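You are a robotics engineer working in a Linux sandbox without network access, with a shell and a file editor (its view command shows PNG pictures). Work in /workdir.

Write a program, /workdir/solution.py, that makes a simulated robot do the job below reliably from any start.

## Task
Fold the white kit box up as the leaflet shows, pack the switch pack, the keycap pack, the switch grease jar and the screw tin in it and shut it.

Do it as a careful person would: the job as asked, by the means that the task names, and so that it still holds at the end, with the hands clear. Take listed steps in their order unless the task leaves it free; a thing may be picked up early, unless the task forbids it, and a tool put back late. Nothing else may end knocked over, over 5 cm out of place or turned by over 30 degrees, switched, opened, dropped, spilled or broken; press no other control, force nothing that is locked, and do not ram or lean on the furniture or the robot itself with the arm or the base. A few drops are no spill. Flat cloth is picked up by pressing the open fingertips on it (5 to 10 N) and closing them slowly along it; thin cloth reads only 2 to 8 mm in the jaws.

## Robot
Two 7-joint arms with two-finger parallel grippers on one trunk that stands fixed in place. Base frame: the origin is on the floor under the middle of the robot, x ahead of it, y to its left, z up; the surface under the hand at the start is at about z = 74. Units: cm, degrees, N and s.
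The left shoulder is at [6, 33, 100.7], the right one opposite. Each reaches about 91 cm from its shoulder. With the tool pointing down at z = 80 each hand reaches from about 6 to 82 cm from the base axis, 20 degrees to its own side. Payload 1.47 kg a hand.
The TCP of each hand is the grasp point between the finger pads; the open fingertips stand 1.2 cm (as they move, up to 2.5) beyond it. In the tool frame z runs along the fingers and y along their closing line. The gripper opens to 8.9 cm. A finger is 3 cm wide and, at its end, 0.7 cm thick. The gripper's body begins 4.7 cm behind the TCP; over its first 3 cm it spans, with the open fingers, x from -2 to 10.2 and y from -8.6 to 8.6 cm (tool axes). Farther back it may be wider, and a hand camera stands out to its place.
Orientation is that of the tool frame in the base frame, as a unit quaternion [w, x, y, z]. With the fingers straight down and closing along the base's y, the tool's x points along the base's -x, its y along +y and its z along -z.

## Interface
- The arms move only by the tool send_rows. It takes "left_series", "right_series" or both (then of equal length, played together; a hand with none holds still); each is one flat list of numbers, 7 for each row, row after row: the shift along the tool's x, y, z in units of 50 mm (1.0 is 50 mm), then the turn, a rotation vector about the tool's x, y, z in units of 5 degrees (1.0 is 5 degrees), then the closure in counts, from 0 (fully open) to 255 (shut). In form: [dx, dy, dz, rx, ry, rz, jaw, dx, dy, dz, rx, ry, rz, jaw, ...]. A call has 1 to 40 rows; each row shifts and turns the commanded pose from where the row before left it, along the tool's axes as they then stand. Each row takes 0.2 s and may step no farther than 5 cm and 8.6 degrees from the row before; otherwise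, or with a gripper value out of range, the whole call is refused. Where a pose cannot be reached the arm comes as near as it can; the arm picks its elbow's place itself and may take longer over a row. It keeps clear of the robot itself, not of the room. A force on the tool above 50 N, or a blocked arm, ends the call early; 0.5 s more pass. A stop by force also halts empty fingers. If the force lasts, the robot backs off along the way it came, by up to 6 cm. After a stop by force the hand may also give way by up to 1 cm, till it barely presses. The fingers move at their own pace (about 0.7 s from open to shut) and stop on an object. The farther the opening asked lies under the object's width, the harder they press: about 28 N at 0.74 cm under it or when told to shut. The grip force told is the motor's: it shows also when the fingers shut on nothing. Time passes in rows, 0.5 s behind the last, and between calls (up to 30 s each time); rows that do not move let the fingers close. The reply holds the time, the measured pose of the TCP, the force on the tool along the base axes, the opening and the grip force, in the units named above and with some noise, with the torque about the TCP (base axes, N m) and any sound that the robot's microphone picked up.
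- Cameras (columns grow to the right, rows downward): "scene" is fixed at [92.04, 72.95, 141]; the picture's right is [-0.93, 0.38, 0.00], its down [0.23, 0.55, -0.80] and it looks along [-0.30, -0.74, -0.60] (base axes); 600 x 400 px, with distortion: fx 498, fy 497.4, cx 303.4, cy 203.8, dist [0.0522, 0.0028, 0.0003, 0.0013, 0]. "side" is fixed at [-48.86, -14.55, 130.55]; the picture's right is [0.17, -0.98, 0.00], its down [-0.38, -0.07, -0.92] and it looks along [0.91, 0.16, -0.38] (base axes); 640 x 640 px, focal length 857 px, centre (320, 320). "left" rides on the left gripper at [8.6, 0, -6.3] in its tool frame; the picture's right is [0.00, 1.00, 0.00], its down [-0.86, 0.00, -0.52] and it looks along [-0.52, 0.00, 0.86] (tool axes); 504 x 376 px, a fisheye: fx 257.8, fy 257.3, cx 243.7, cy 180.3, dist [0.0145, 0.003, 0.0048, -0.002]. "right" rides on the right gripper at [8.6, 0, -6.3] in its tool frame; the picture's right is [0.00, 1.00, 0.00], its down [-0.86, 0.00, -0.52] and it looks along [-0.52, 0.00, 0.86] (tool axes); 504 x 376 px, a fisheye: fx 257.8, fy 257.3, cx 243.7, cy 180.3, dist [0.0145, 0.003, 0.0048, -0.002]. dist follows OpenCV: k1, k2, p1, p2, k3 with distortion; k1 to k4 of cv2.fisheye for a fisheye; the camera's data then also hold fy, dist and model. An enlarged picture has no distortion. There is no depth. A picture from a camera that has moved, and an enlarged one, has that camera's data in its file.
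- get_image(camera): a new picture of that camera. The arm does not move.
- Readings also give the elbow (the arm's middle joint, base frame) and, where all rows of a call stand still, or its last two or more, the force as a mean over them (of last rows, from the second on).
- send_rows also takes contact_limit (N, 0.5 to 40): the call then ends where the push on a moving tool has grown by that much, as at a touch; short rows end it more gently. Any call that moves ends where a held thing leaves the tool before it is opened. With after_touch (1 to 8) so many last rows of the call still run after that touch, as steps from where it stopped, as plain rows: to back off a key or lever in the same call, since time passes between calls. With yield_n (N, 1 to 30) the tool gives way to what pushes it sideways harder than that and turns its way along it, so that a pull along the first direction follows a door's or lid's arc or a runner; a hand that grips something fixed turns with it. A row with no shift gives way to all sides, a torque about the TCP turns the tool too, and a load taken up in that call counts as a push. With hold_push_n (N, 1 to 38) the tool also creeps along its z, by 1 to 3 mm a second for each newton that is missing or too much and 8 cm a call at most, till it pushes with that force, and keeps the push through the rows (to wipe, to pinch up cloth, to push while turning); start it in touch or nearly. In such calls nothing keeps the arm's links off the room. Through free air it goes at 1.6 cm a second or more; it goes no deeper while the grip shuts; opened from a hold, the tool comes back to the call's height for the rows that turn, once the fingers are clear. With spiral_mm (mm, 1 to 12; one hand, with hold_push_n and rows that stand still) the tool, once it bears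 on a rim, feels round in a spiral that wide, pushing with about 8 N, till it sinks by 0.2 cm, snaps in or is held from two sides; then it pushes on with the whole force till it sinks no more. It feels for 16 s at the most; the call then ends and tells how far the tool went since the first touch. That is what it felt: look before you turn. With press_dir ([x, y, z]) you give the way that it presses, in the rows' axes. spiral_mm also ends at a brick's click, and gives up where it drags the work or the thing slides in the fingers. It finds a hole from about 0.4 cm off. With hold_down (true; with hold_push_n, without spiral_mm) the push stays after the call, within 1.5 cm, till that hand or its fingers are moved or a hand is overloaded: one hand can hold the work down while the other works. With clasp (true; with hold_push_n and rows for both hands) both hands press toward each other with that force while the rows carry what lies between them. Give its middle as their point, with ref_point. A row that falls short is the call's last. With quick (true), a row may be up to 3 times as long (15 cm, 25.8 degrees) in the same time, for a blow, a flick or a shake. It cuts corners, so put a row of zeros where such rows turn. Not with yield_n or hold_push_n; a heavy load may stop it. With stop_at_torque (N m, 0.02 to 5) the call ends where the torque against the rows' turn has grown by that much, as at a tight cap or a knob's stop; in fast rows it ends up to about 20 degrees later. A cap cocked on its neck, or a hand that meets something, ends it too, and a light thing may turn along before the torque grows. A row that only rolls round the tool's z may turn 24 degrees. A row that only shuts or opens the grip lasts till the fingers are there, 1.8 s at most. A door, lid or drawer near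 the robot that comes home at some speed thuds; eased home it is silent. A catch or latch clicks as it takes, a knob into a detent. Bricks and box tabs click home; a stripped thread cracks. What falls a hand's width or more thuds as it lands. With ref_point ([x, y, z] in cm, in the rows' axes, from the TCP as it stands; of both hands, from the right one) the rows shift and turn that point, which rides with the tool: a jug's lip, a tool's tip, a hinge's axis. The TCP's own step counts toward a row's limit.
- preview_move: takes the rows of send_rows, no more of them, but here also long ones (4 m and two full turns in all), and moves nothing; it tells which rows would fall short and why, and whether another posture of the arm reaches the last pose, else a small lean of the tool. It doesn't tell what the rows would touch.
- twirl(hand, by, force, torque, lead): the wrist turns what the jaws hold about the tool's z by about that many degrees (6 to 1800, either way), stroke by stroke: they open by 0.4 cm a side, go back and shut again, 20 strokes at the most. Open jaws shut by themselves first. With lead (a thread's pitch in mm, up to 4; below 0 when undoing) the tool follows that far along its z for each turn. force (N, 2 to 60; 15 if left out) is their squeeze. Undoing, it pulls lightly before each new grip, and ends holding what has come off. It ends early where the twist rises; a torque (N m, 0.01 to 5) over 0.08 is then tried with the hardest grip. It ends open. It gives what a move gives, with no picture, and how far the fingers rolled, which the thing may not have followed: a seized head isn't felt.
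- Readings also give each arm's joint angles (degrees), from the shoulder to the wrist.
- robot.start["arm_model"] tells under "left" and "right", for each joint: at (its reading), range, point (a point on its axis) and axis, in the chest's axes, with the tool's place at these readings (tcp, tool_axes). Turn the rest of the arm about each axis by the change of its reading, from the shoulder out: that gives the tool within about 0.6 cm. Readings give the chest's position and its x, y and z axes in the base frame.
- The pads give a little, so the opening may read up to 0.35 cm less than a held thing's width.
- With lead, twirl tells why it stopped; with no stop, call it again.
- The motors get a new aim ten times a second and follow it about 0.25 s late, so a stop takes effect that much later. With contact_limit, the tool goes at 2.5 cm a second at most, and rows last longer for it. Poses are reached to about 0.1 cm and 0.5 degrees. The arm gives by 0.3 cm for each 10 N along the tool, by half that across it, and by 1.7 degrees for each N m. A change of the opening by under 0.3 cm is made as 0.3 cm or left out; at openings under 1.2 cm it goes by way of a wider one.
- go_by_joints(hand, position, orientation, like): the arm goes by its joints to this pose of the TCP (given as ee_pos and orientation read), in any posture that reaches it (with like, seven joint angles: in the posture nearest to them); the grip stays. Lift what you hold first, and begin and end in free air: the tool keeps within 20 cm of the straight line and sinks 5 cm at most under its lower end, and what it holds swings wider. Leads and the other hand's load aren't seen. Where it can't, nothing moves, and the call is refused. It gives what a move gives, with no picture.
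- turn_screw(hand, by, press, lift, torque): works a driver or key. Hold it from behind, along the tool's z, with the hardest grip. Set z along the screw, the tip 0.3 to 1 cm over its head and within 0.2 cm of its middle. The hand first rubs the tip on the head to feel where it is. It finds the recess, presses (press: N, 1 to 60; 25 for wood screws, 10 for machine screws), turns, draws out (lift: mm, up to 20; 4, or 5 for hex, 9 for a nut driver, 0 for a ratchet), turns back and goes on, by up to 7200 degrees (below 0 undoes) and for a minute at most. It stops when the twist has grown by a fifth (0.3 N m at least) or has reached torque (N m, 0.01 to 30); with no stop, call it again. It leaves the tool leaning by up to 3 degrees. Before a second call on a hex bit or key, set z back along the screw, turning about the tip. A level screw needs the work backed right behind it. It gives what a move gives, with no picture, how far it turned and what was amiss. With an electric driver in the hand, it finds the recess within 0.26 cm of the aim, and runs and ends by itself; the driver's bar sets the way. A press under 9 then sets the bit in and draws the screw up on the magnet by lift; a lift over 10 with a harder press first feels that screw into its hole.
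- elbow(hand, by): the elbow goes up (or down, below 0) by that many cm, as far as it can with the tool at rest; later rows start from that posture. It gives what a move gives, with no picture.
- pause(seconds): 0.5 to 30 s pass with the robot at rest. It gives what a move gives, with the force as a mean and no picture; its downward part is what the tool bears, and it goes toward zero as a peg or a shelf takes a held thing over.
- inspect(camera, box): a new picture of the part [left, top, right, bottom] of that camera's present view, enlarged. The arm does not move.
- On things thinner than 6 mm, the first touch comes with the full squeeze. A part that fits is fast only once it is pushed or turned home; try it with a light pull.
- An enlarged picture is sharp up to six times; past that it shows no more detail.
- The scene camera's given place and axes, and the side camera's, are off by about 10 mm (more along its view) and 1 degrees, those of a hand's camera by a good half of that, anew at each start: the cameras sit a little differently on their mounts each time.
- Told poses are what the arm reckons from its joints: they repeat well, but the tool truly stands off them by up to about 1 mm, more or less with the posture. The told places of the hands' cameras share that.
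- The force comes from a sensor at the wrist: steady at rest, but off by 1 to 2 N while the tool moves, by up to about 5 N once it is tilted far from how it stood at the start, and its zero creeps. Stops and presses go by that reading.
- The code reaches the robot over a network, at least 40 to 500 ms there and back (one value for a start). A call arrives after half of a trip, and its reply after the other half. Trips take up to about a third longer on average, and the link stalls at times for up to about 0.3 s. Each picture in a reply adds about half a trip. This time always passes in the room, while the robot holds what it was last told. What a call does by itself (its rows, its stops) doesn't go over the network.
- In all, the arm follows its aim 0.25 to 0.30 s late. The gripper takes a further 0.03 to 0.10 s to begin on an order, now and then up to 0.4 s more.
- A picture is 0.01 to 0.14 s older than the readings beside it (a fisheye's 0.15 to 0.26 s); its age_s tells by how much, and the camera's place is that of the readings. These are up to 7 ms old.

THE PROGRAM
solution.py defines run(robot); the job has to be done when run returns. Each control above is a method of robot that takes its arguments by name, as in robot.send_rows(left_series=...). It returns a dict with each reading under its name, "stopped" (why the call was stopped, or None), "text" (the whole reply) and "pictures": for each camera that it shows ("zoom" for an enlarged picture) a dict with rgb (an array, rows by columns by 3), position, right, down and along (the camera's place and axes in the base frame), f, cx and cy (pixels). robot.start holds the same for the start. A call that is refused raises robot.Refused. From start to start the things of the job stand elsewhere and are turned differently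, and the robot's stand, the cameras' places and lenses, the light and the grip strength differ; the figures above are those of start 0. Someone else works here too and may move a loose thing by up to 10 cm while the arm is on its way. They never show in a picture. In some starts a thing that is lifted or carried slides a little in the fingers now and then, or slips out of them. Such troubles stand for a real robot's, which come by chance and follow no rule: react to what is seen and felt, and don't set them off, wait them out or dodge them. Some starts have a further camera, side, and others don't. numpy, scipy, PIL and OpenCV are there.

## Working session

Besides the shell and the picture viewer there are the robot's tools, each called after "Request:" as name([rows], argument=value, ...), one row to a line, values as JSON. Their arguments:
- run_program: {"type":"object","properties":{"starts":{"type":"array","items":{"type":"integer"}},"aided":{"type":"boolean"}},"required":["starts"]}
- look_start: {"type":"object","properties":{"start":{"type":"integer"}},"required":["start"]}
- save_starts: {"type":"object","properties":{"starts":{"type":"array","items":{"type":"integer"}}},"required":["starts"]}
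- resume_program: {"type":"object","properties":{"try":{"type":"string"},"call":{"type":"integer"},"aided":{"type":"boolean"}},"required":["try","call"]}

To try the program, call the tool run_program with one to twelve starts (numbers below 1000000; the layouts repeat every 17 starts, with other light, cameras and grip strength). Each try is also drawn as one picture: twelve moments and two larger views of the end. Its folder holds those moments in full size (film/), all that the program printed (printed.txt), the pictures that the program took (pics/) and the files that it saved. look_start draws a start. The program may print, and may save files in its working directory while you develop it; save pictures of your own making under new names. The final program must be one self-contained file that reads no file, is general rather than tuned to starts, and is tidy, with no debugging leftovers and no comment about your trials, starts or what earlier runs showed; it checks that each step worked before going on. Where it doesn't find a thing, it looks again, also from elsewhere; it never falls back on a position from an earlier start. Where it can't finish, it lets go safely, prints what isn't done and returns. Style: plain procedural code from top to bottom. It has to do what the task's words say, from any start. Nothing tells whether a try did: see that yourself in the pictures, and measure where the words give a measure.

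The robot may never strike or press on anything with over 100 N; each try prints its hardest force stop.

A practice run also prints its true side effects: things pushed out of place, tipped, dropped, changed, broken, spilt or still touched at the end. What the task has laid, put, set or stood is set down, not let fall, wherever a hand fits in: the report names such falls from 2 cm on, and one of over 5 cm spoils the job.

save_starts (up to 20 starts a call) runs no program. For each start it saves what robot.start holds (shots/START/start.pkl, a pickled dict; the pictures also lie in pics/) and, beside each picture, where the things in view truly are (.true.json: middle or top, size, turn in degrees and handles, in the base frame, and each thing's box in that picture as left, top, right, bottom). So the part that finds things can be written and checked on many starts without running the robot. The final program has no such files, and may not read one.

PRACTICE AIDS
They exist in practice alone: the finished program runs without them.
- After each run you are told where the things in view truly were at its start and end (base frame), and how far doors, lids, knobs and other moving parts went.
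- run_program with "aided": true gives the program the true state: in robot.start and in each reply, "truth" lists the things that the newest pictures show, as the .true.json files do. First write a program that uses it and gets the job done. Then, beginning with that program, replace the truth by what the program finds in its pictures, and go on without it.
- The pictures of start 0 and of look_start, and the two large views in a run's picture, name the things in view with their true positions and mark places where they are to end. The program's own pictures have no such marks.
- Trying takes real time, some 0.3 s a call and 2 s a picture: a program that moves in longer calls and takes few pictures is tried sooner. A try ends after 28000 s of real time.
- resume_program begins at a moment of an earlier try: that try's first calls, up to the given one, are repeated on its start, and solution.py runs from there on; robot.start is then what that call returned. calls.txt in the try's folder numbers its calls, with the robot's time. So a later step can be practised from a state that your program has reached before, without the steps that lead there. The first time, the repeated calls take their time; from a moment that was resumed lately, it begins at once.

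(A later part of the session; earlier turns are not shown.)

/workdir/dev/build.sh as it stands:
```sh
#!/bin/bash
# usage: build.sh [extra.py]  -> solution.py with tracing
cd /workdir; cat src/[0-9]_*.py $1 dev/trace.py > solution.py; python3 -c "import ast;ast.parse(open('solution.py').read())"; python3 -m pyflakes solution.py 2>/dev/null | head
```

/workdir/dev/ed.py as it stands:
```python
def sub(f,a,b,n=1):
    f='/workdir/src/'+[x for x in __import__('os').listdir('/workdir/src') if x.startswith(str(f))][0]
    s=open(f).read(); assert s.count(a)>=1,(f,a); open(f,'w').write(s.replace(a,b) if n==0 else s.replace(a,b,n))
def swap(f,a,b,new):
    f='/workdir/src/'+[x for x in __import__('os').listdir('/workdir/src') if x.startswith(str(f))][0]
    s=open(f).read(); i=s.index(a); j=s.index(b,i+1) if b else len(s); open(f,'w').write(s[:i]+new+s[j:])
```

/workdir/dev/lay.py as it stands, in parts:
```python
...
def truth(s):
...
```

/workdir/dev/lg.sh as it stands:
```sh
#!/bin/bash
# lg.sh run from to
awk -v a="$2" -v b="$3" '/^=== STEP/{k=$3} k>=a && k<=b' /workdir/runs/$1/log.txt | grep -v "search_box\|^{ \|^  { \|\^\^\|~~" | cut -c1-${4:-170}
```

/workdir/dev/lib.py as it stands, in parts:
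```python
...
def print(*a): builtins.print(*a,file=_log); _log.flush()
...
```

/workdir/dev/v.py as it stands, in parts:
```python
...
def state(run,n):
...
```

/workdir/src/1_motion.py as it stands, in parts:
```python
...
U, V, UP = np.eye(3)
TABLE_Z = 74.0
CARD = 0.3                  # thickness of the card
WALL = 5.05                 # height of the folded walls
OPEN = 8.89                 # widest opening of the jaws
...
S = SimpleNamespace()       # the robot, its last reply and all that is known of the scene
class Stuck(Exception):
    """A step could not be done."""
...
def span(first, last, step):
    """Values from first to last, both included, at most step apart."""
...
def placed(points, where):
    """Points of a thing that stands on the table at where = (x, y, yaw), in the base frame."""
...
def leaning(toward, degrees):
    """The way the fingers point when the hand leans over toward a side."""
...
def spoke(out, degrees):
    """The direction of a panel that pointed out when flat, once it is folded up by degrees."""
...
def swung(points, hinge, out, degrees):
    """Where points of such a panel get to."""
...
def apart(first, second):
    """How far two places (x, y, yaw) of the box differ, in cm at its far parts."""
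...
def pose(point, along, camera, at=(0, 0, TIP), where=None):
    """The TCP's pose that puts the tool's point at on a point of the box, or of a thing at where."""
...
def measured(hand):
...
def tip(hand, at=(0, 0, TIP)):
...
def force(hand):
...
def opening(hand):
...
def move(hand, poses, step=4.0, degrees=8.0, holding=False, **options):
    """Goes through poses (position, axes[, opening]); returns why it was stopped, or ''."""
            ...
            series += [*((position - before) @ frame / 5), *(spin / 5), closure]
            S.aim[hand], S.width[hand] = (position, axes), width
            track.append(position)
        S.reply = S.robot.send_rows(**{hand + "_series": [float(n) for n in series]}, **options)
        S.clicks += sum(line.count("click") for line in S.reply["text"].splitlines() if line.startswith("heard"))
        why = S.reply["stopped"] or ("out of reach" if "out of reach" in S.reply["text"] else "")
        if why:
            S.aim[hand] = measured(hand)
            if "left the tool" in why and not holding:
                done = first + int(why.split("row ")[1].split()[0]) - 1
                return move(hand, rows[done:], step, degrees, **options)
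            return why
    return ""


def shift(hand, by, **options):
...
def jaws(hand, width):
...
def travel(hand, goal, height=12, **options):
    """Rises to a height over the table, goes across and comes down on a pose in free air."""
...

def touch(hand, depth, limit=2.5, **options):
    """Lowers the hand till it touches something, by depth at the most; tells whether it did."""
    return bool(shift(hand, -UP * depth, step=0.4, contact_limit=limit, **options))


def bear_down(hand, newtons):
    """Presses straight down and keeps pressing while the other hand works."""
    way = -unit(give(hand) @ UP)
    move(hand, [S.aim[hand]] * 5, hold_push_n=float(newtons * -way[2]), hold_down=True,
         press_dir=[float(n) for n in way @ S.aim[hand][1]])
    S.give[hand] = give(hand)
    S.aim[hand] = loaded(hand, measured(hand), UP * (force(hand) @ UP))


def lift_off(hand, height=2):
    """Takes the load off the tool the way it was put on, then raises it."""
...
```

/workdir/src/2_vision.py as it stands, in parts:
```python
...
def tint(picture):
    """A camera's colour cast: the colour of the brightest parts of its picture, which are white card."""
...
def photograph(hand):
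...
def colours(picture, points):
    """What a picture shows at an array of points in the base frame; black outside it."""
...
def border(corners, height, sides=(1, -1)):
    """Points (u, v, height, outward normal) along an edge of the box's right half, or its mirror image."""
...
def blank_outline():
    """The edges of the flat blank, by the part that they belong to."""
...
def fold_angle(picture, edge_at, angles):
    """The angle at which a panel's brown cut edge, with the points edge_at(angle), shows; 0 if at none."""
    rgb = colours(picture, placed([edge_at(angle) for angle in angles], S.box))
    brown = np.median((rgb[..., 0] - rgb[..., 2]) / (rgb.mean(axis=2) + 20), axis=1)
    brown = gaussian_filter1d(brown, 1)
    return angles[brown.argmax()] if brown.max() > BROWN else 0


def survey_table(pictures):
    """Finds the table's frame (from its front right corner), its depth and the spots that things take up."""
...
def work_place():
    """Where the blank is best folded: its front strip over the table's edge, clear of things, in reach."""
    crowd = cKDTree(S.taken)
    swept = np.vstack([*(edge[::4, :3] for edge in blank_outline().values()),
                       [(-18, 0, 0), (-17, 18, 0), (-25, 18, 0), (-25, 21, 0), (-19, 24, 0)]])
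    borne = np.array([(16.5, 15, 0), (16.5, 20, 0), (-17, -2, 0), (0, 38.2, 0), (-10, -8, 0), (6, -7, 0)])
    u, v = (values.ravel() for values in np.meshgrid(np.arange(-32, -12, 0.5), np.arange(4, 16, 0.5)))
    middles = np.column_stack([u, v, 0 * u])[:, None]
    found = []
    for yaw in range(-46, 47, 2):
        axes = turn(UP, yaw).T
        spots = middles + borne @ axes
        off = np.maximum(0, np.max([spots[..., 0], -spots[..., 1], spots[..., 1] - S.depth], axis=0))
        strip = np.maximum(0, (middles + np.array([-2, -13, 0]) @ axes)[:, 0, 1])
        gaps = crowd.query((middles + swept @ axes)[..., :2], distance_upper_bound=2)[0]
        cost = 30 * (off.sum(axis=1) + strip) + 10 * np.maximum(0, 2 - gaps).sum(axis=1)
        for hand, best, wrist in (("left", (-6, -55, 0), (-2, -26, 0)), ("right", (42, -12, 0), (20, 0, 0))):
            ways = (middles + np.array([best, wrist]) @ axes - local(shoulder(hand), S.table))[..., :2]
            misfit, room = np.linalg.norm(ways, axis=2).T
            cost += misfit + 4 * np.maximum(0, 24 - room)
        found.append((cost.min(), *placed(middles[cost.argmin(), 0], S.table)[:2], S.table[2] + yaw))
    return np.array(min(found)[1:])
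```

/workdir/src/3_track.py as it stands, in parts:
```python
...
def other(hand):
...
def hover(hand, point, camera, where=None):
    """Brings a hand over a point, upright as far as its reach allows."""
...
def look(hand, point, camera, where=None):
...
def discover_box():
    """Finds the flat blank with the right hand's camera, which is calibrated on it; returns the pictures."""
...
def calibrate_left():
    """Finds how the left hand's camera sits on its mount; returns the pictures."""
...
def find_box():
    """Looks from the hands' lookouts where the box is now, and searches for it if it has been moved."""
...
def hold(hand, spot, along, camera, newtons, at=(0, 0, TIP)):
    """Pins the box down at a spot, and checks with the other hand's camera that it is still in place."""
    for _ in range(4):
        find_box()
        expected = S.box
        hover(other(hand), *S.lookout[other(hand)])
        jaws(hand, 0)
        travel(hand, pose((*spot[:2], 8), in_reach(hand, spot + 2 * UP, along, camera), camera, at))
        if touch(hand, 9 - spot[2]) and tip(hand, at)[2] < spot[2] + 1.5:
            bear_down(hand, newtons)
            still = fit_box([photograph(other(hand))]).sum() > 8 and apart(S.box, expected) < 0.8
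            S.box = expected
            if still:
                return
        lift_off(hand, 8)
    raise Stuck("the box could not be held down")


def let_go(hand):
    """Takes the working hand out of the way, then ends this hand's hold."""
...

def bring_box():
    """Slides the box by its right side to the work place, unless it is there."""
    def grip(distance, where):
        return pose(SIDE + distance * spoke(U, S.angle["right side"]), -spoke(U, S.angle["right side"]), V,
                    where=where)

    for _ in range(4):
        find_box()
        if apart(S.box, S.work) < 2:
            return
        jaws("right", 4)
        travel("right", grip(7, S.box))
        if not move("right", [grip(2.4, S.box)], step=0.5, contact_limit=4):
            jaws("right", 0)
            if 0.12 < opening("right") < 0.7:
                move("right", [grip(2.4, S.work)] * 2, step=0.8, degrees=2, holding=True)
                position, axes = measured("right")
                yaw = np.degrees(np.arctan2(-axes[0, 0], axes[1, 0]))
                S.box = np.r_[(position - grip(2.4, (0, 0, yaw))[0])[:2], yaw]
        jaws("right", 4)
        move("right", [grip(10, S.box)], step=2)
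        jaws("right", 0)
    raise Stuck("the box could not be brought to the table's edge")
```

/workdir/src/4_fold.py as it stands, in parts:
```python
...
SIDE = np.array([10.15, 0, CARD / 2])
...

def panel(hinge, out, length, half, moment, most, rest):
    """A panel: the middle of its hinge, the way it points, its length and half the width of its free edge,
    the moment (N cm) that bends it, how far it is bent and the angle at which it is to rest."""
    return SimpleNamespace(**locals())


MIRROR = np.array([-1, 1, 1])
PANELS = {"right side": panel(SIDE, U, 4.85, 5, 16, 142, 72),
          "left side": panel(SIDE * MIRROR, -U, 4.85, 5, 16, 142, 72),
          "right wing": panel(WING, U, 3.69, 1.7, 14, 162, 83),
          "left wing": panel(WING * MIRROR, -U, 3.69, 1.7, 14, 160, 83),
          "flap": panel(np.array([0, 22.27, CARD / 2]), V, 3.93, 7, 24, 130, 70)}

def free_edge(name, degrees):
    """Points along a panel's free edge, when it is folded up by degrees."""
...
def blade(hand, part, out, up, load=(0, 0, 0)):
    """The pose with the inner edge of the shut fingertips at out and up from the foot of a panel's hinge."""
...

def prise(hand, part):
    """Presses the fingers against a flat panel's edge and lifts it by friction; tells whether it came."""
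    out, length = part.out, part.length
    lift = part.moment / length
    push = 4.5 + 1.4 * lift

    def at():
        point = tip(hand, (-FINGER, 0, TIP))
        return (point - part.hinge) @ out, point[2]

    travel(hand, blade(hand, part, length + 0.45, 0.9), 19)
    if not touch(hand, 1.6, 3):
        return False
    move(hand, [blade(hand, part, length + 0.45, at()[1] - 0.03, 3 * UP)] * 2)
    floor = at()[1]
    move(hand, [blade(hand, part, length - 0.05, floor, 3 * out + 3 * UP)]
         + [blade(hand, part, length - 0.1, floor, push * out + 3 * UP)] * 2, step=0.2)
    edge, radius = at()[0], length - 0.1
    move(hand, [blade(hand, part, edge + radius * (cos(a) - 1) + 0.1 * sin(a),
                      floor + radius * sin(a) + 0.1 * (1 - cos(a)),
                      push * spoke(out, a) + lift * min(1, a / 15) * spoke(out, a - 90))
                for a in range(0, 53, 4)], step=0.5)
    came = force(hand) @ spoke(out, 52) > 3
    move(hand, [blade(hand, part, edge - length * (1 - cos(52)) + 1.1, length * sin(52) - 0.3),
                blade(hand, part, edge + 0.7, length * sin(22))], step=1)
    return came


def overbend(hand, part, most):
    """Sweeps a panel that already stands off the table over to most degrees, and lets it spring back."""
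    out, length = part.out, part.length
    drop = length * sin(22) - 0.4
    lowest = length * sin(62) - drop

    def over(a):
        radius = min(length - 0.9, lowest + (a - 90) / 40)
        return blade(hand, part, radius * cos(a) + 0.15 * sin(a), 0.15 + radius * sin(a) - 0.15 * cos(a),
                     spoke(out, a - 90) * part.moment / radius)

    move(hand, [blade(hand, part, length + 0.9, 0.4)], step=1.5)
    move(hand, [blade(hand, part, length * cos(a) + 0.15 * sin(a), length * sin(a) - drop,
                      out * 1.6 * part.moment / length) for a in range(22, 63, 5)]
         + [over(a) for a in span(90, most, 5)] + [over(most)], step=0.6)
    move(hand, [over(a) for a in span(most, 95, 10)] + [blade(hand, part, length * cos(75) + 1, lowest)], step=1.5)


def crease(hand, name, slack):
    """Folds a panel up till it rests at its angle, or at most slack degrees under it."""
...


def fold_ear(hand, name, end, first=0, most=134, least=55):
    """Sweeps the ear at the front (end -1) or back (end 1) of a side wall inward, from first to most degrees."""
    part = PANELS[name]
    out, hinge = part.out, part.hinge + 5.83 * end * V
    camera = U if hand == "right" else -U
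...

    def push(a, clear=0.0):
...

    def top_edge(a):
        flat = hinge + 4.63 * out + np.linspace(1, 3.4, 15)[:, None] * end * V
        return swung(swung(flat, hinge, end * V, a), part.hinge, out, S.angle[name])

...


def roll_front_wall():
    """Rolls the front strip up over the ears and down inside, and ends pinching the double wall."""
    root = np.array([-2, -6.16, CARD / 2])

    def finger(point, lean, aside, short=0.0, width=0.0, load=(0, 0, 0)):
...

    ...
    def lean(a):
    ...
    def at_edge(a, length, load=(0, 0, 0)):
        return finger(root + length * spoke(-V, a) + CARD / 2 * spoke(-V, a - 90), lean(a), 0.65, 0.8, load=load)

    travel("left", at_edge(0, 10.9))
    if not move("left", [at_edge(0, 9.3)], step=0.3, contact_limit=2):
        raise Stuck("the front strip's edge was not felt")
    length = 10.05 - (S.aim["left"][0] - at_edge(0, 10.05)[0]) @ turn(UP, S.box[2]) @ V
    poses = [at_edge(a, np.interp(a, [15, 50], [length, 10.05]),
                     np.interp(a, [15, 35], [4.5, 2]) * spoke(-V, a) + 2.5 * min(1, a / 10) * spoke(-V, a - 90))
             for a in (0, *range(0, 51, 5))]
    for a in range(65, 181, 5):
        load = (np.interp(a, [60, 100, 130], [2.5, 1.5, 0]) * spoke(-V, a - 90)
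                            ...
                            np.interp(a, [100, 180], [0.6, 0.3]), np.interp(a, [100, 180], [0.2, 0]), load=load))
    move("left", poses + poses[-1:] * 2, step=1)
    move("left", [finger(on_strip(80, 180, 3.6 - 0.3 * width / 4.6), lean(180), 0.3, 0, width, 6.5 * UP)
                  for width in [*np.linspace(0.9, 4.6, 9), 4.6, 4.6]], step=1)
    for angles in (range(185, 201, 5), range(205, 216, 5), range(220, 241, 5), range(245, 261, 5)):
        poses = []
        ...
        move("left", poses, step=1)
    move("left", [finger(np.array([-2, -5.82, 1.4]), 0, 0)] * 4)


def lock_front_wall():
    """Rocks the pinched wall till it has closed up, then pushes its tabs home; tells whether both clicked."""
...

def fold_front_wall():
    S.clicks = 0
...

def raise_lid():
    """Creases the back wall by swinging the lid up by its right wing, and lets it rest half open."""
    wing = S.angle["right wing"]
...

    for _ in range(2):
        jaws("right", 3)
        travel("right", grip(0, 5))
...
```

View /workdir/dev/m.png

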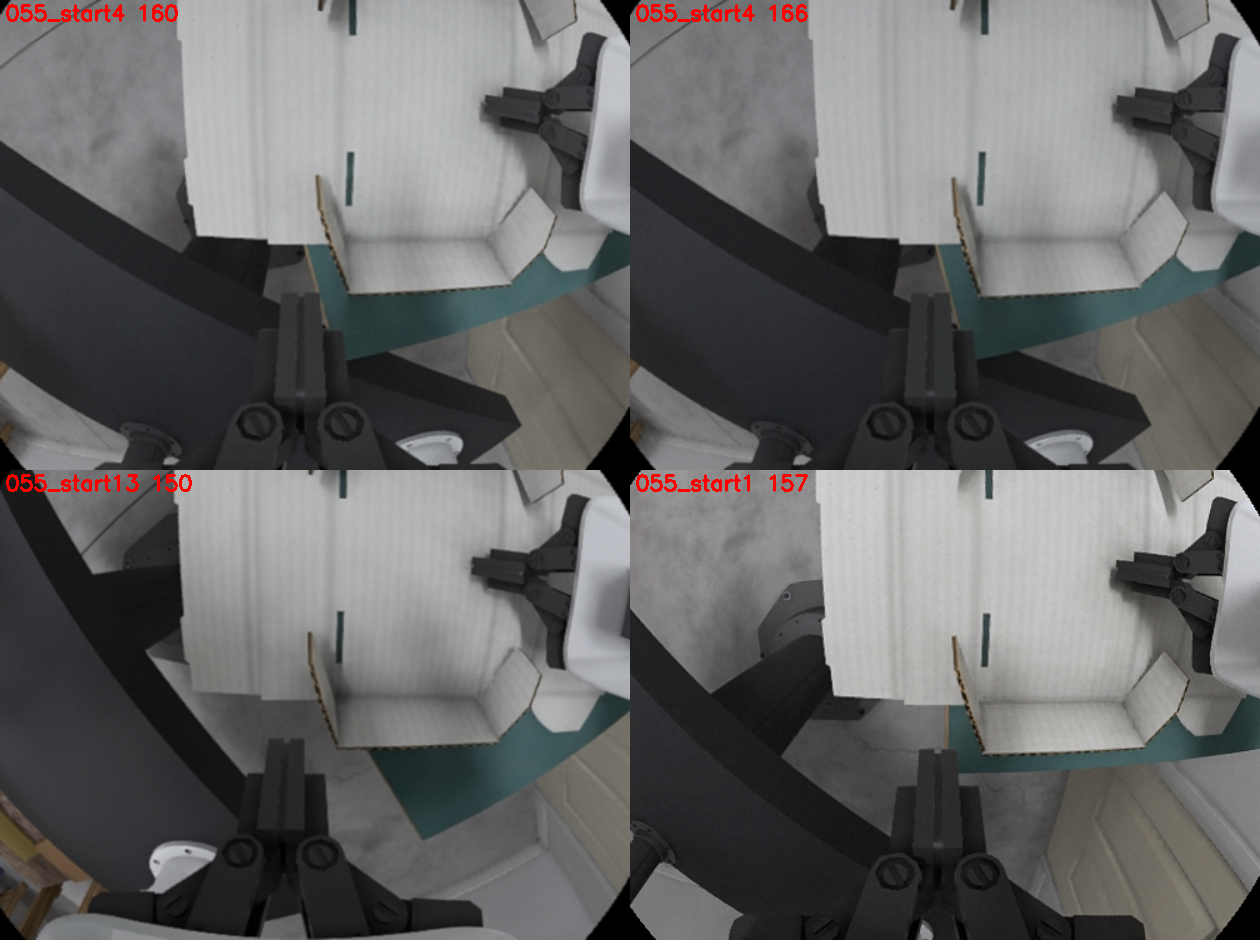

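Request:
run_program(starts=[6], aided=true)

```text
start 6: the program ran to its end; ended at 156 s after 76 calls; force stops 0; side effects: parts box right side is still touched; picture: runs/056_start6/film.png
truly, at the start (base frame, cm): white kit box middle [41.3, -9.1, 74.1], turned -146.0 degrees; switch pack middle [59.9, 1.9, 74.9], turned -106.0 degrees; white kit box inside top [41.4, -9.3, 74.3], turned -146.0 degrees; keycap pack middle [59.5, 16.7, 74.8], turned -156.0 degrees; switch grease jar middle [55.4, 9.7, 75.0], turned -143.0 degrees; screw tin middle [71.2, 14.5, 74.8], turned -84.0 degrees; white kit box back wall middle [46.1, -16.2, 74.1], turned to -0.0 degrees (shut 90.0, open 0.0); white kit box right back ear middle [35.7, -23.2, 74.1], turned to 0.0 degrees (shut 90.0, open 0.0); white kit box right lid wing middle [41.3, -29.5, 74.1], turned to 0.0 degrees (shut 90.0, open 0.0); white kit box lid middle [50.6, -22.9, 74.1], turned to -0.0 degrees (shut 90.0, open 0.0); white kit box right side middle [30.9, -16.2, 74.1], turned to 0.0 degrees (shut 90.0, open 0.0); white kit box left front ear middle [46.8, 5.2, 74.1], turned to -0.0 degrees (shut 90.0, open 0.0); white kit box lid flap middle [54.9, -29.2, 74.1], turned to 0.0 degrees (shut 90.0, open 0.0); white kit box left back ear middle [56.5, -9.1, 74.1], turned to 0.0 degrees (shut 90.0, open 0.0); white kit box front wall middle [36.5, -2.0, 74.1], turned to -0.0 degrees (shut 90.0, open 0.0); white kit box left lid wing middle [60.3, -16.7, 74.1], turned to 0.0 degrees (shut 90.0, open 0.0)
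truly, at the end (base frame, cm): white kit box middle [41.5, -41.0, 92.6], turned 159.0 degrees; switch pack middle [59.9, 1.9, 74.9], turned -106.0 degrees; white kit box inside top [41.5, -41.3, 92.7], turned 159.0 degrees; keycap pack middle [59.5, 16.7, 74.8], turned -156.0 degrees; switch grease jar middle [55.4, 9.7, 75.0], turned -143.0 degrees; screw tin middle [71.2, 14.5, 74.8], turned -84.0 degrees; white kit box right side middle [35.4, -38.8, 102.8], turned to 39.9 degrees (shut 90.0, open 0.0); white kit box right back ear middle [32.2, -46.7, 102.6], turned to -0.7 degrees (shut 90.0, open 0.0); white kit box right front ear middle [38.6, -30.7, 102.9], turned to -0.8 degrees (shut 90.0, open 0.0); white kit box back wall middle [38.2, -49.0, 92.3], turned to -4.4 degrees (shut 90.0, open 0.0); white kit box front wall middle [44.7, -33.1, 92.7], turned to -0.3 degrees (shut 90.0, open 0.0); white kit box right lid wing middle [27.6, -53.8, 100.4], turned to 0.0 degrees (shut 90.0, open 0.0); white kit box wall top middle [45.7, -30.5, 92.7], turned to -0.0 degrees (shut 90.0, open 0.0); white kit box inner wall middle [46.7, -28.0, 92.8], turned to -0.0 degrees (shut 90.0, open 0.0); white kit box lid middle [34.6, -56.1, 91.6], turned to -2.5 degrees (shut 90.0, open 0.0); white kit box left side middle [49.0, -43.9, 82.9], turned to 1.3 degrees (shut 90.0, open 0.0)
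truly, parts that move: white kit box back wall turns from 90 (shut) to 0 (open) degrees: -0 at the start, -14.9 to 0.1 on the way, -4.4 at the end; white kit box right back ear turns from 90 (shut) to 0 (open) degrees: 0 at the start, -8.5 to 0 on the way, -0.7 at the end; white kit box right lid wing turns from 90 (shut) to 0 (open) degrees: 0 at the start, 0 to 0 on the way, 0 at the end; white kit box lid turns from 90 (shut) to 0 (open) degrees: -0 at the start, -9.5 to -0 on the way, -2.5 at the end; white kit box right side turns from 90 (shut) to 0 (open) degrees: 0 at the start, 0 to 139.1 on the way, 39.9 at the end; white kit box left front ear turns from 90 (shut) to 0 (open) degrees: -0 at the start, -0 to -0 on the way, 0 at the end; white kit box lid flap turns from 90 (shut) to 0 (open) degrees: 0 at the start, 0 to 0 on the way, -0 at the end; white kit box left back ear turns from 90 (shut) to 0 (open) degrees: 0 at the start, 0 to 0.1 on the way, 0.1 at the end
```

```bash
cd /workdir; dev/lg.sh 056_start6 1 9 330 | grep -v "File\|try:\|isidentifier"
```

```text
=== STEP 1 fold_right_side call 15 t 30.6
  . 16 r 40 tip [16.69 15.53 17.12] F [-0.14 -0.02 -0.2 ] w 0.0 
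  . 17 r 15 tip [19.94 18.97 17.13] F [-0.03 -0.22 -0.1 ] w 0.0 
  . 18 r 1 tip [20.06 19.02 16.92] F [-0.14 -0.02 -0.1 ] w 0.0 
  . 19 r 1 tip [20.02 19.03 16.94] F [ 0.05 -0.28  0.  ] w 0.0 
  fit 20 [[48, 35]] [  41.23   -9.12 -145.18] err(-0.07,0.03,-0.8)
  . 21 l 1 tip [-16.27 -20.17  29.46] F [-0.06 -0.08 -0.1 ] w 0.0 
  . 22 l 38 tip [-4.56 -0.1   7.97] F [-0.14 -0.02  0.5 ] w 0.0 
  . 23 l 1 tip [-4.52  0.07  7.99] F [ 0.02 -0.14  0.6 ] w 0.0 
  . 24 l 22 tip [-4.39  0.1   0.66] F [ 0.08 -0.06  1.4 ] w 0.0 
    . 25 l 5 tip [-4.39  0.07  0.59] F [ 1.01  1.98 23.7 ] w 0.0 
  bear left tip [-4.39  0.07  0.59] F [ 1.01  1.98 23.7 ] q [67.2, 34.6, -29.0, 109.7, 46.1, 44.7, 41.7]
  . 26 r 1 tip [19.92 19.12 16.95] F [ 0.06  0.08 -0.3 ] w 0.0 
  fit 27 [[50, 35]] [  41.23   -9.12 -145.17] err(-0.07,0.02,-0.8)
} hold left 25 ->  call 27 t 63.6 
    . 28 r 17 tip [17.14  0.07  0.71] F [-0.13  0.34 -0.2 ] w 0.0 
    . 29 r 1 tip [16.95  0.06  0.85] F [ 0.06  0.08 -0.1 ] w 0.0 
    . 30 r 4 tip [16.94  0.02  0.02] F [ 0.63 -0.32  1.1 ] w 0.0 
    . 31 r 2 tip [16.94  0.04  0.02] F [-1.91 -1.35  2.  ] w 0.0 
    . 32 r 8 tip [16.38  0.01  0.01] F [ 8.42 -0.86  3.2 ] w 0.0 
    . 33 r 14 tip [14.28  0.01  3.88] F [ 0.27 -0.31 -0.1 ] w 0.0 rs=3
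    . 34 r 5 tip [17.2   0.06  1.8 ] F [-0.11  0.2   0.  ] w 0.0 rs=3
  } prise right -> False call 34 t 79.3 rs=3
  angle 37 0 | rs=3
    . 38 r 13 tip [17.05  0.02  0.9 ] F [ 0.08 -0.06  0.1 ] w 0.0 rs=3
    . 39 r 1 tip [16.91  0.06  0.92] F [ 0.08 -0.06  0.1 ] w 0.0 rs=3
    . 40 r 4 tip [16.97 -0.03 -0.01] F [0.2  0.47 0.1 ] w 0.0 rs=3
    . 41 r 2 tip [16.96  0.03 -0.01] F [ 1.9  -0.59  3.6 ] w 0.0 rs=3
    . 42 r 8 tip [16.37  0.08  0.03] F [ 8.44 -1.    3.5 ] w 0.0 rs=2
    . 43 r 14 tip [14.49  0.09  3.76] F [ 4.39 -0.86  0.5 ] w 0.0 rs=54
    . 44 r 5 tip [17.02  0.11  1.87] F [-0.22  0.03  0.  ] w 0.0 rs=24
  } prise right -> True call 44 t 96.8 rs=24
  } overbend right 142 ->  call 47 t 106.4 rbe=-1 rs=72 rfe=-1
  angle 50 74 | rbe=-1 rs=72 rfe=-1
} crease right right side 8 ->  call 50 t 108.9 rbe=-1 rs=72 rfe=-1
  fit 57 [[27, 34]] [  41.24   -9.11 -145.17] err(-0.05,0.03,-0.8)
  >> 64 ["right hand out of reach, approached as far as the arm can: row 1 (row 1: the arm would meet the robot's body; short by 1.8 cm and 0.0 degrees)"]
  fit 69 [[3, 2]] [  36.73  -12.65 -139.08] err(14.14,26.19,-61.9)
  fit 69 [[18, 1]] [  43.06  -21.16 -169.49] err(3.61,20.22,-31.5)
  fit 73 [[3, 3]] [  35.01  -12.64 -133.43] err(16.07,24.43,-67.6)
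  fit 73 [[6, 2]] [  41.64   -7.55 -165.05] err(8.60,32.43,-35.9)
  fit 76 [[1, 2]] [  37.18  -10.93 -138.01] err(16.97,25.32,-63.0)
  fit 76 [[9, 1]] [  46.22   -6.93 -167.05] err(12.26,32.24,-33.9)
Traceback (most recent call last):
<run_path>.Stuck: the box was lost from sight

END {'calls': 76, 'pics': 12} t 155.4 real 216 bw=-4 rbe=-1 l=-2 rs=40 ls=1 rfe=-1
```

```bash
cd /workdir; cat > /tmp/e.py <<'P'
exec(open('dev/v.py').read())
def prof(picture,edge_at,angles,mode):
    rgb=colours(picture,placed([edge_at(a) for a in angles],S.box))
    b=(rgb[...,0]-rgb[...,2])/(rgb.mean(axis=2)+20)
    if mode==0: return gaussian_filter1d(np.median(b,axis=1),1)
    b=cv2.dilate(b,np.ones((3,1)))
    return gaussian_filter1d(np.percentile(b,50,axis=1),1)
def top(name,end,a,sa):
    part=PANELS[name]; out,hinge=part.out,part.hinge+5.83*end*V
    flat=hinge+4.63*out+np.linspace(1,3.4,15)[:,None]*end*V
    return swung(swung(flat,hinge,end*V,a),part.hinge,out,sa)
for r,n in (('055_start4',160),('055_start4',166),('055_start13',150),('055_start1',157)):
    p=state(r,n); print(r,n,S.angle,S.truth['white kit box right side']['now'],S.truth['white kit box right front ear']['now'])
    for m in (0,1):
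        b=prof(p,lambda a:free_edge('right side',a),range(121),m); print(' side',b.argmax(),b.max().round(3),b[[0,30,110]].round(2))
        for sa in (68,72,76):
            b=prof(p,lambda a:top('right side',-1,a,sa),range(0,121,2),m); print('   ear',sa,2*b.argmax(),b.max().round(3),end='')
        print()
P
python3 /tmp/e.py; grep -h "angle " runs/055_start{4,13,1}/log.txt | cut -c1-70
```

```text
055_start4 160 {'right side': 68, 'left side': 74} 72.6 71.4
 side 73 0.062 [-0.04 -0.24 -0.  ]
   ear 68 82 0.095   ear 72 78 0.142   ear 76 74 0.18
 side 73 0.077 [-0.02 -0.24 -0.  ]
   ear 68 80 0.171   ear 72 78 0.204   ear 76 74 0.216
055_start4 166 {'right side': 68, 'left side': 74} 69.0 73.7
 side 69 0.044 [ 0.03 -0.24 -0.  ]
   ear 68 80 0.149   ear 72 78 0.173   ear 76 74 0.208
 side 69 0.056 [ 0.04 -0.24 -0.  ]
   ear 68 80 0.2   ear 72 76 0.235   ear 76 74 0.252
055_start13 150 {'right side': 73, 'left side': 75} 72.8 72.8
 side 76 0.079 [-0.22 -0.22  0.01]
   ear 68 72 0.18   ear 72 70 0.183   ear 76 66 0.175
 side 75 0.104 [-0.22 -0.22  0.01]
   ear 68 72 0.22   ear 72 70 0.229   ear 76 66 0.239
055_start1 157 {'right side': 71, 'left side': 69} 71.9 71.4
 side 75 0.089 [-0.26 -0.2   0.02]
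   ear 68 76 0.211   ear 72 72 0.246   ear 76 70 0.261
 side 75 0.12 [-0.25 -0.2   0.03]
   ear 68 76 0.297   ear 72 72 0.336   ear 76 70 0.342
  angle 38 72 | rbe=-1 rs=72 rfe=-1
  angle 99 74 | rbe=-1 rs=72 lbe=-1 rfe=-1 ls=72 lfe=-1
  angle 105 75 | rbe=-1 rs=72 lbe=-1 rfe=-1 ls=73 lfe=73
  angle 105 78 | rbe=-1 rs=72 lbe=-1 rfe=-1 ls=73 lfe=73
  angle 112 74 | rbe=-1 rs=72 lbe=72 rfe=-1 ls=73 lfe=73
  angle 112 68 | rbe=-1 rs=72 lbe=72 rfe=-1 ls=73 lfe=73
  angle 135 68 | rbe=69 rs=70 lbe=72 rfe=-1 ls=73 lfe=73
  angle 135 68 | rbe=69 rs=70 lbe=72 rfe=-1 ls=73 lfe=73
  angle 160 0 | rbe=68 rs=73 lbe=72 rfe=71 ls=73 lfe=73
  angle 160 0 | rbe=68 rs=73 lbe=72 rfe=71 ls=73 lfe=73
  angle 166 0 | rbe=68 rs=69 lbe=72 rfe=74 ls=73 lfe=72
  angle 166 80 | rbe=68 rs=69 lbe=72 rfe=74 ls=73 lfe=72
  angle 35 73 | rs=72 rfe=-1 rbe=-1
  angle 94 73 | rs=72 rfe=-1 rbe=-1 ls=72 lfe=-1 lbe=-1
  angle 101 73 | rs=72 rfe=-1 rbe=-1 ls=72 lfe=73 lbe=-1
  angle 101 70 | rs=72 rfe=-1 rbe=-1 ls=72 lfe=73 lbe=-1
  angle 107 75 | rs=72 rfe=-1 rbe=-1 ls=72 lfe=73 lbe=73
  angle 107 76 | rs=72 rfe=-1 rbe=-1 ls=72 lfe=73 lbe=73
  angle 127 73 | rs=72 rfe=-1 rbe=71 ls=72 lfe=72 lbe=73
  angle 127 74 | rs=72 rfe=-1 rbe=71 ls=72 lfe=72 lbe=73
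  angle 150 0 | rs=73 rfe=73 rbe=71 ls=72 lfe=72 lbe=73
  angle 150 68 | rs=73 rfe=73 rbe=71 ls=72 lfe=72 lbe=73
  angle 39 74 | rfe=-1 rs=71 rbe=-1
  angle 96 72 | rfe=-1 rs=71 rbe=-1 lfe=-1 ls=72 lbe=-1
  angle 102 72 | rfe=-1 rs=71 rbe=-1 lfe=70 ls=72 lbe=-1
  angle 102 70 | rfe=-1 rs=71 rbe=-1 lfe=70 ls=72 lbe=-1
  angle 109 69 | rfe=-1 rs=71 rbe=-1 lfe=70 ls=68 lbe=72
  angle 109 72 | rfe=-1 rs=71 rbe=-1 lfe=70 ls=68 lbe=72
  angle 131 71 | rfe=-1 rs=71 rbe=70 lfe=70 ls=68 lbe=72
  angle 131 70 | rfe=-1 rs=71 rbe=70 lfe=70 ls=68 lbe=72
  angle 157 0 | rfe=71 rs=72 rbe=70 lfe=69 ls=68 lbe=72
  angle 157 74 | rfe=71 rs=72 rbe=70 lfe=69 ls=68 lbe=72
```

```bash
cd /workdir; python3 - <<'P'
exec(open('/workdir/dev/ed.py').read())
swap(1,'def touch(','def bear_down','''def touch(hand, depth, limit=2.5, **options):
    """Lowers the hand till it touches something, slowly where that is due at depth; tells whether it did."""
    position, axes = S.aim[hand]
    steps = [*span(0, max(0, depth - 0.7), 0.45)[1:], *span(max(0, depth - 0.55), depth + 0.8, 0.16)]
    return bool(move(hand, [(position - UP * step, axes) for step in steps], contact_limit=limit, **options))


''')
sub(1,'''            if "left the tool" in why and not holding:''','''            if "passed its limit" in why or "blocked" in why:
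                raise Stuck(f"the {hand} hand ran into something")
            if "left the tool" in why and not holding:''')
sub(2,'''    brown = np.median((rgb[..., 0] - rgb[..., 2]) / (rgb.mean(axis=2) + 20), axis=1)
    brown = gaussian_filter1d(brown, 1)
''','''    brown = cv2.dilate((rgb[..., 0] - rgb[..., 2]) / (rgb.mean(axis=2) + 20), np.ones((3, 1)))
    brown = gaussian_filter1d(np.median(brown, axis=1), 1.5)
''')
sub(3,'touch(hand, 9 - spot[2])','touch(hand, 7.7 - spot[2])')
swap(3,'def bring_box',None,'''def withdraw(hand):
    """Lets go of what the jaws pinch and takes the hand up, out of the box."""
    if opening(hand) > 0.1:
        jaws(hand, min(OPEN, opening(hand) + 2))
    lift_off(hand, max(1, 12 - tip(hand)[2]))


def while_held(grip, *jobs):
    """Does jobs (function, hand, panel, ...) with the box held down; after a failure the hold is renewed."""
    held = False
    for job, hand, name, *settings in jobs:
        for tries in range(4):
            if not held:
                hold(other(hand), *grip)
            try:
                held = job(hand, name, tries, *settings)
            except Stuck as trouble:
                held = False
                print(f"At the {name}: {trouble}.")
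                withdraw(hand)
            if held:
                break
            let_go(other(hand))
        else:
            raise Stuck(f"the {name} did not stay as it was folded")
    let_go(other(hand))


def bring_box():
    """Slides the box by its right side to the work place, unless it is there."""
    def grip(out, up, where):
        return pose(SIDE + out * U + up * UP, -UP, V, where=where)

    for _ in range(4):
        find_box()
        if apart(S.box, S.work) < 2:
            return
        jaws("right", 4)
        travel("right", grip(0.8, 7, S.box))
        if not move("right", [grip(0.8, 2.4, S.box)], step=0.5, contact_limit=4):
            jaws("right", 0)
            if 0.12 < opening("right") < 0.7:
                move("right", [grip(0, 2.4, S.work)] * 2, step=0.8, degrees=2, holding=True)
                position, axes = measured("right")
                yaw = np.degrees(np.arctan2(-axes[0, 0], axes[1, 0]))
                S.box = np.r_[(position - grip(0, 2.4, (0, 0, yaw))[0])[:2], yaw]
        jaws("right", 4.5)
        shift("right", 8 * UP, step=2)
        hover("right", *S.lookout["right"])
        jaws("right", 0)
    raise Stuck("the box could not be brought to the table's edge")
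''')
sub(4,'def panel(hinge, out, length, half, moment, most, rest):','def panel(hinge, out, length, half, moment, most, rest, slack):')
sub(4,'how far it is bent and the angle at which it is to rest.','how far it is bent, the angle at which it is to rest and how much less will do.')
sub(4,'142, 72)','142, 72, 8)',0); sub(4,'162, 83)','162, 83, 2)'); sub(4,'160, 83)','160, 83, 2)'); sub(4,'130, 70)','130, 70, 6)')
sub(4,'def prise(hand, part):','def prise(hand, part, extra):')
sub(4,'push = 4.5 + 1.4 * lift','push = 5.5 + 1.4 * lift + extra')
sub(4,'touch(hand, 1.6, 3)','touch(hand, 0.9, 3)')
sub(4,'for a in range(0, 53, 4)]','for a in (0, 2, 4, 6, 8, 10, 13, *range(16, 53, 4))]')
sub(4,'def overbend(hand, part, most):\n    """Sweeps a panel that already stands off the table over to most degrees, and lets it spring back."""\n    out, length = part.out, part.length','def overbend(hand, part):\n    """Sweeps a panel that already stands off the table far over, and lets it spring back."""\n    out, length, most = part.out, part.length, part.most')
swap(4,'def crease(','def fold_ear','''def crease(hand, name, tries):
    """Folds a panel up; tells whether it rests at its angle."""
    part = PANELS[name]
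    jaws(hand, 0)
    if name not in S.outline:
        travel(hand, blade(hand, part, part.length + 0.9, 7), 19)
    if name not in S.outline or prise(hand, part, tries):
        S.outline.pop(name, None)
        overbend(hand, part)
    position, axes = S.aim[hand]
    move(hand, [(np.r_[position[:2], TABLE_Z + 10], axes), blade(hand, part, tries % 2 * 2, 12)])
    S.angle[name] = fold_angle(photograph(hand), lambda a: free_edge(name, a), range(121))
    if S.angle[name] > 55:
        part.most = min(172, part.most + 1.6 * (part.rest - S.angle[name]))
    elif S.angle[name] > 15:
        S.outline.pop(name, None)
    return S.angle[name] >= part.rest - part.slack


''')
sub(4,'''def fold_ear(hand, name, end, first=0, most=134, least=55):
    """Sweeps the ear at the front (end -1) or back (end 1) of a side wall inward, from first to most degrees."""
    part = PANELS[name]
''','''def fold_ear(hand, name, tries, first=0, most=134, least=55):
    """Sweeps an ear inward from first to most degrees; tells whether it rests at more than least."""
    side, end = name.split()[0] + " side", 1 if "back" in name else -1
    part = PANELS[side]
''')
swap(4,'''        return swung(swung(flat, hinge, end * V, a), part.hinge, out, S.angle[name])''','def roll_front_wall','''        return swung(swung(flat, hinge, end * V, a), part.hinge, out, S.angle[side])

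    most += 2 * tries
    travel(hand, push(first, 2.2))
    move(hand, [push(a) for a in span(first, most, 7)] + [push(most)] * 2, step=0.8)
    move(hand, [push(a) for a in span(most, 65, 10)], step=1.5)
    shift(hand, 11 * UP, step=3)
    picture = photograph(hand)
    S.angle[side] = fold_angle(picture, lambda a: free_edge(side, a), range(55, 100)) or S.angle[side]
    return fold_angle(picture, top_edge, range(0, 121, 2)) > least


''')
sub(4,'''    """Rolls the front strip up over the ears and down inside, and ends pinching the double wall."""''','''    """Rolls the front strip up over the ears and down inside, ending in a pinch; tells whether the strip came."""''')
sub(4,'''        return finger(root + length * spoke(-V, a) + CARD / 2 * spoke(-V, a - 90), lean(a), 0.65, 0.8, load=load)''',
'''        return finger(root + length * spoke(-V, a) + CARD / 2 * spoke(-V, a - 90), lean(a), 0.65,
                      np.interp(a, [5, 30], [0.45, 0.8]), load=load)''')
sub(4,'''    if not move("left", [at_edge(0, 9.3)], step=0.3, contact_limit=2):
        raise Stuck("the front strip's edge was not felt")
''','''    move("left", [at_edge(0, 9.6)], step=0.15, contact_limit=2.5)
''')
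sub(4,'''             for a in (0, *range(0, 51, 5))]
''','''             for a in (0, 0, 2, 4, 7, 10, 13, 16, *range(20, 51, 5))]
    move("left", poses[:2]); move("left", poses[2:8]); move("left", poses[8:]); poses = []  # DEV
''')
sub(4,'''    move("left", poses + poses[-1:] * 2, step=1)
''','''    move("left", poses + poses[-1:] * 2, step=1)
    if force("left")[2] < 2.5:
        return False
''')
sub(4,'''    move("left", [finger(np.array([-2, -5.82, 1.4]), 0, 0)] * 4)
''','''    move("left", [finger(np.array([-2, -5.82, 1.4]), 0, 0)] * 4)
    return True
''')
swap(4,'def fold_front_wall','def raise_lid','''def fold_front_wall(hand, name, tries):
    """Tells whether the double wall stands with both tabs in their slots."""
    S.clicks = 0
    locked = roll_front_wall() and (lock_front_wall() or lock_front_wall())
    withdraw(hand)
    jaws(hand, 0)
    if locked:
        S.outline["front"] = border([(0, -6.31), (10.35, -6.31), (10.35, 5.9)], WALL)
        S.angle["right side"] = S.angle["left side"] = 89
    return locked


''')
sub(4,'''def raise_lid():
    """Creases the back wall by swinging the lid up by its right wing, and lets it rest half open."""''','''def raise_lid(hand, name, tries):
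    """Creases the back wall by swinging the lid up by its right wing; tells whether it rests half open."""''')
swap(4,'''    for _ in range(2):
        jaws("right", 3)''',None,'''    start = S.angle.get(name, 0)
    jaws(hand, 3)
    travel(hand, grip(start, 5))
    move(hand, [grip(start)], step=1.5)
    jaws(hand, 0)
    move(hand, [grip(a) for a in [*span(start, 95, 4), 95, 95, *span(91, 46, 4), 46]], step=1.2, holding=True)
    jaws(hand, 3)
    position, axes = S.aim[hand]
    move(hand, [(position - 6 * axes[:, 2], axes)])
    jaws(hand, 0)
    S.angle[name] = fold_angle(look(hand, *S.lookout[hand]), flap_edge, range(71))
    return S.angle[name] > 25


def on_base(side):
    """The hold on the base's right (side 1) or left (side -1) half: spot, fingers' direction, camera, newtons."""
    return np.array([4.5 * side, 0, CARD]), leaning((side, 0.4 * side, 0), 15), side * U, 28


def on_lid(u, v, newtons):
    return np.array([u, v, CARD]), leaning(-V, 35), -U, newtons


def set_out():
    """Finds the blank and the place at the table's edge where it is to be folded."""
    S.tint = {hand: tint(S.robot.start["pictures"][hand]) for hand in S.aim}
    S.outline, S.angle = blank_outline(), {}
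    S.lookout = {"right": (np.array([20, 19, 17]), (1, 0.5, 0))}
    jaws("right", 0)
    survey_table(discover_box())
    S.work = work_place()


def fold_right_side():
    home = S.aim["left"]
    while_held(on_base(-1), (crease, "right", "right side"))
    travel("left", home)
    bring_box()


def fold_left_side_and_ears():
    calibrate_left()
    S.lookout["left"] = (np.array([-14, -4, 17]), (-1, -1, 0))
    while_held(on_base(1), (crease, "left", "left side"), (fold_ear, "left", "left front ear"),
               (fold_ear, "left", "left back ear"))
    while_held(on_base(-1), (fold_ear, "right", "right back ear"))


def fold_front():
    bring_box()
    while_held((np.array([0, 4, CARD]), leaning(V, 30), V, 30), (fold_ear, "left", "right front ear"),
               (fold_front_wall, "left", "front wall"))


def press_left_ear():
    while_held(on_base(1), (fold_ear, "left", "left back ear", 60, 170, 80))


def fold_wings_and_flap():
    while_held(on_lid(-3, 17.5, 30), (crease, "right", "right wing"))
    while_held(on_lid(5, 17.5, 30), (crease, "right", "left wing"))
    while_held(on_lid(0, 15.5, 34), (crease, "right", "flap"))


def fold_back_wall():
    while_held(on_base(-1), (fold_ear, "right", "right back ear", 60, 170, 80), (raise_lid, "right", "back wall"))
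''')
sub(2,'(20, 0, 0))):','(17, 5, 0))):')
P
sed -i "s/^STEPS=.*/STEPS=['set_out','fold_right_side','fold_left_side_and_ears','fold_front','press_left_ear','fold_wings_and_flap','fold_back_wall','tour','shut_lid','tour']/; s/hold=1/hold=0/" /tmp/d.py; dev/build.sh /tmp/d.py; grep -h "blocked" runs/*/log.txt runs/*/printed.txt | cut -c1-200 | head -3
```

```text
   >> ['the right wrist leant on something, up to 44 N', 'hardest press of base, trunk or arm so far: 34 N', 'stopped in row 2 (right hand): the arm was blocked; the commanded pose is now the measured
   >> ['the right wrist leant on something, up to 43 N', 'stopped in row 7 (right hand): the arm was blocked (hand on something outside); the commanded pose is now the measured one']
   >> ['right hand out of reach, approached as far as the arm can: row 5 (row 5: the arm is stretched; short by 3.0 cm and 1.0 degrees)', 'the right wrist leant on something, up to 26 N', 'stops so fa
```

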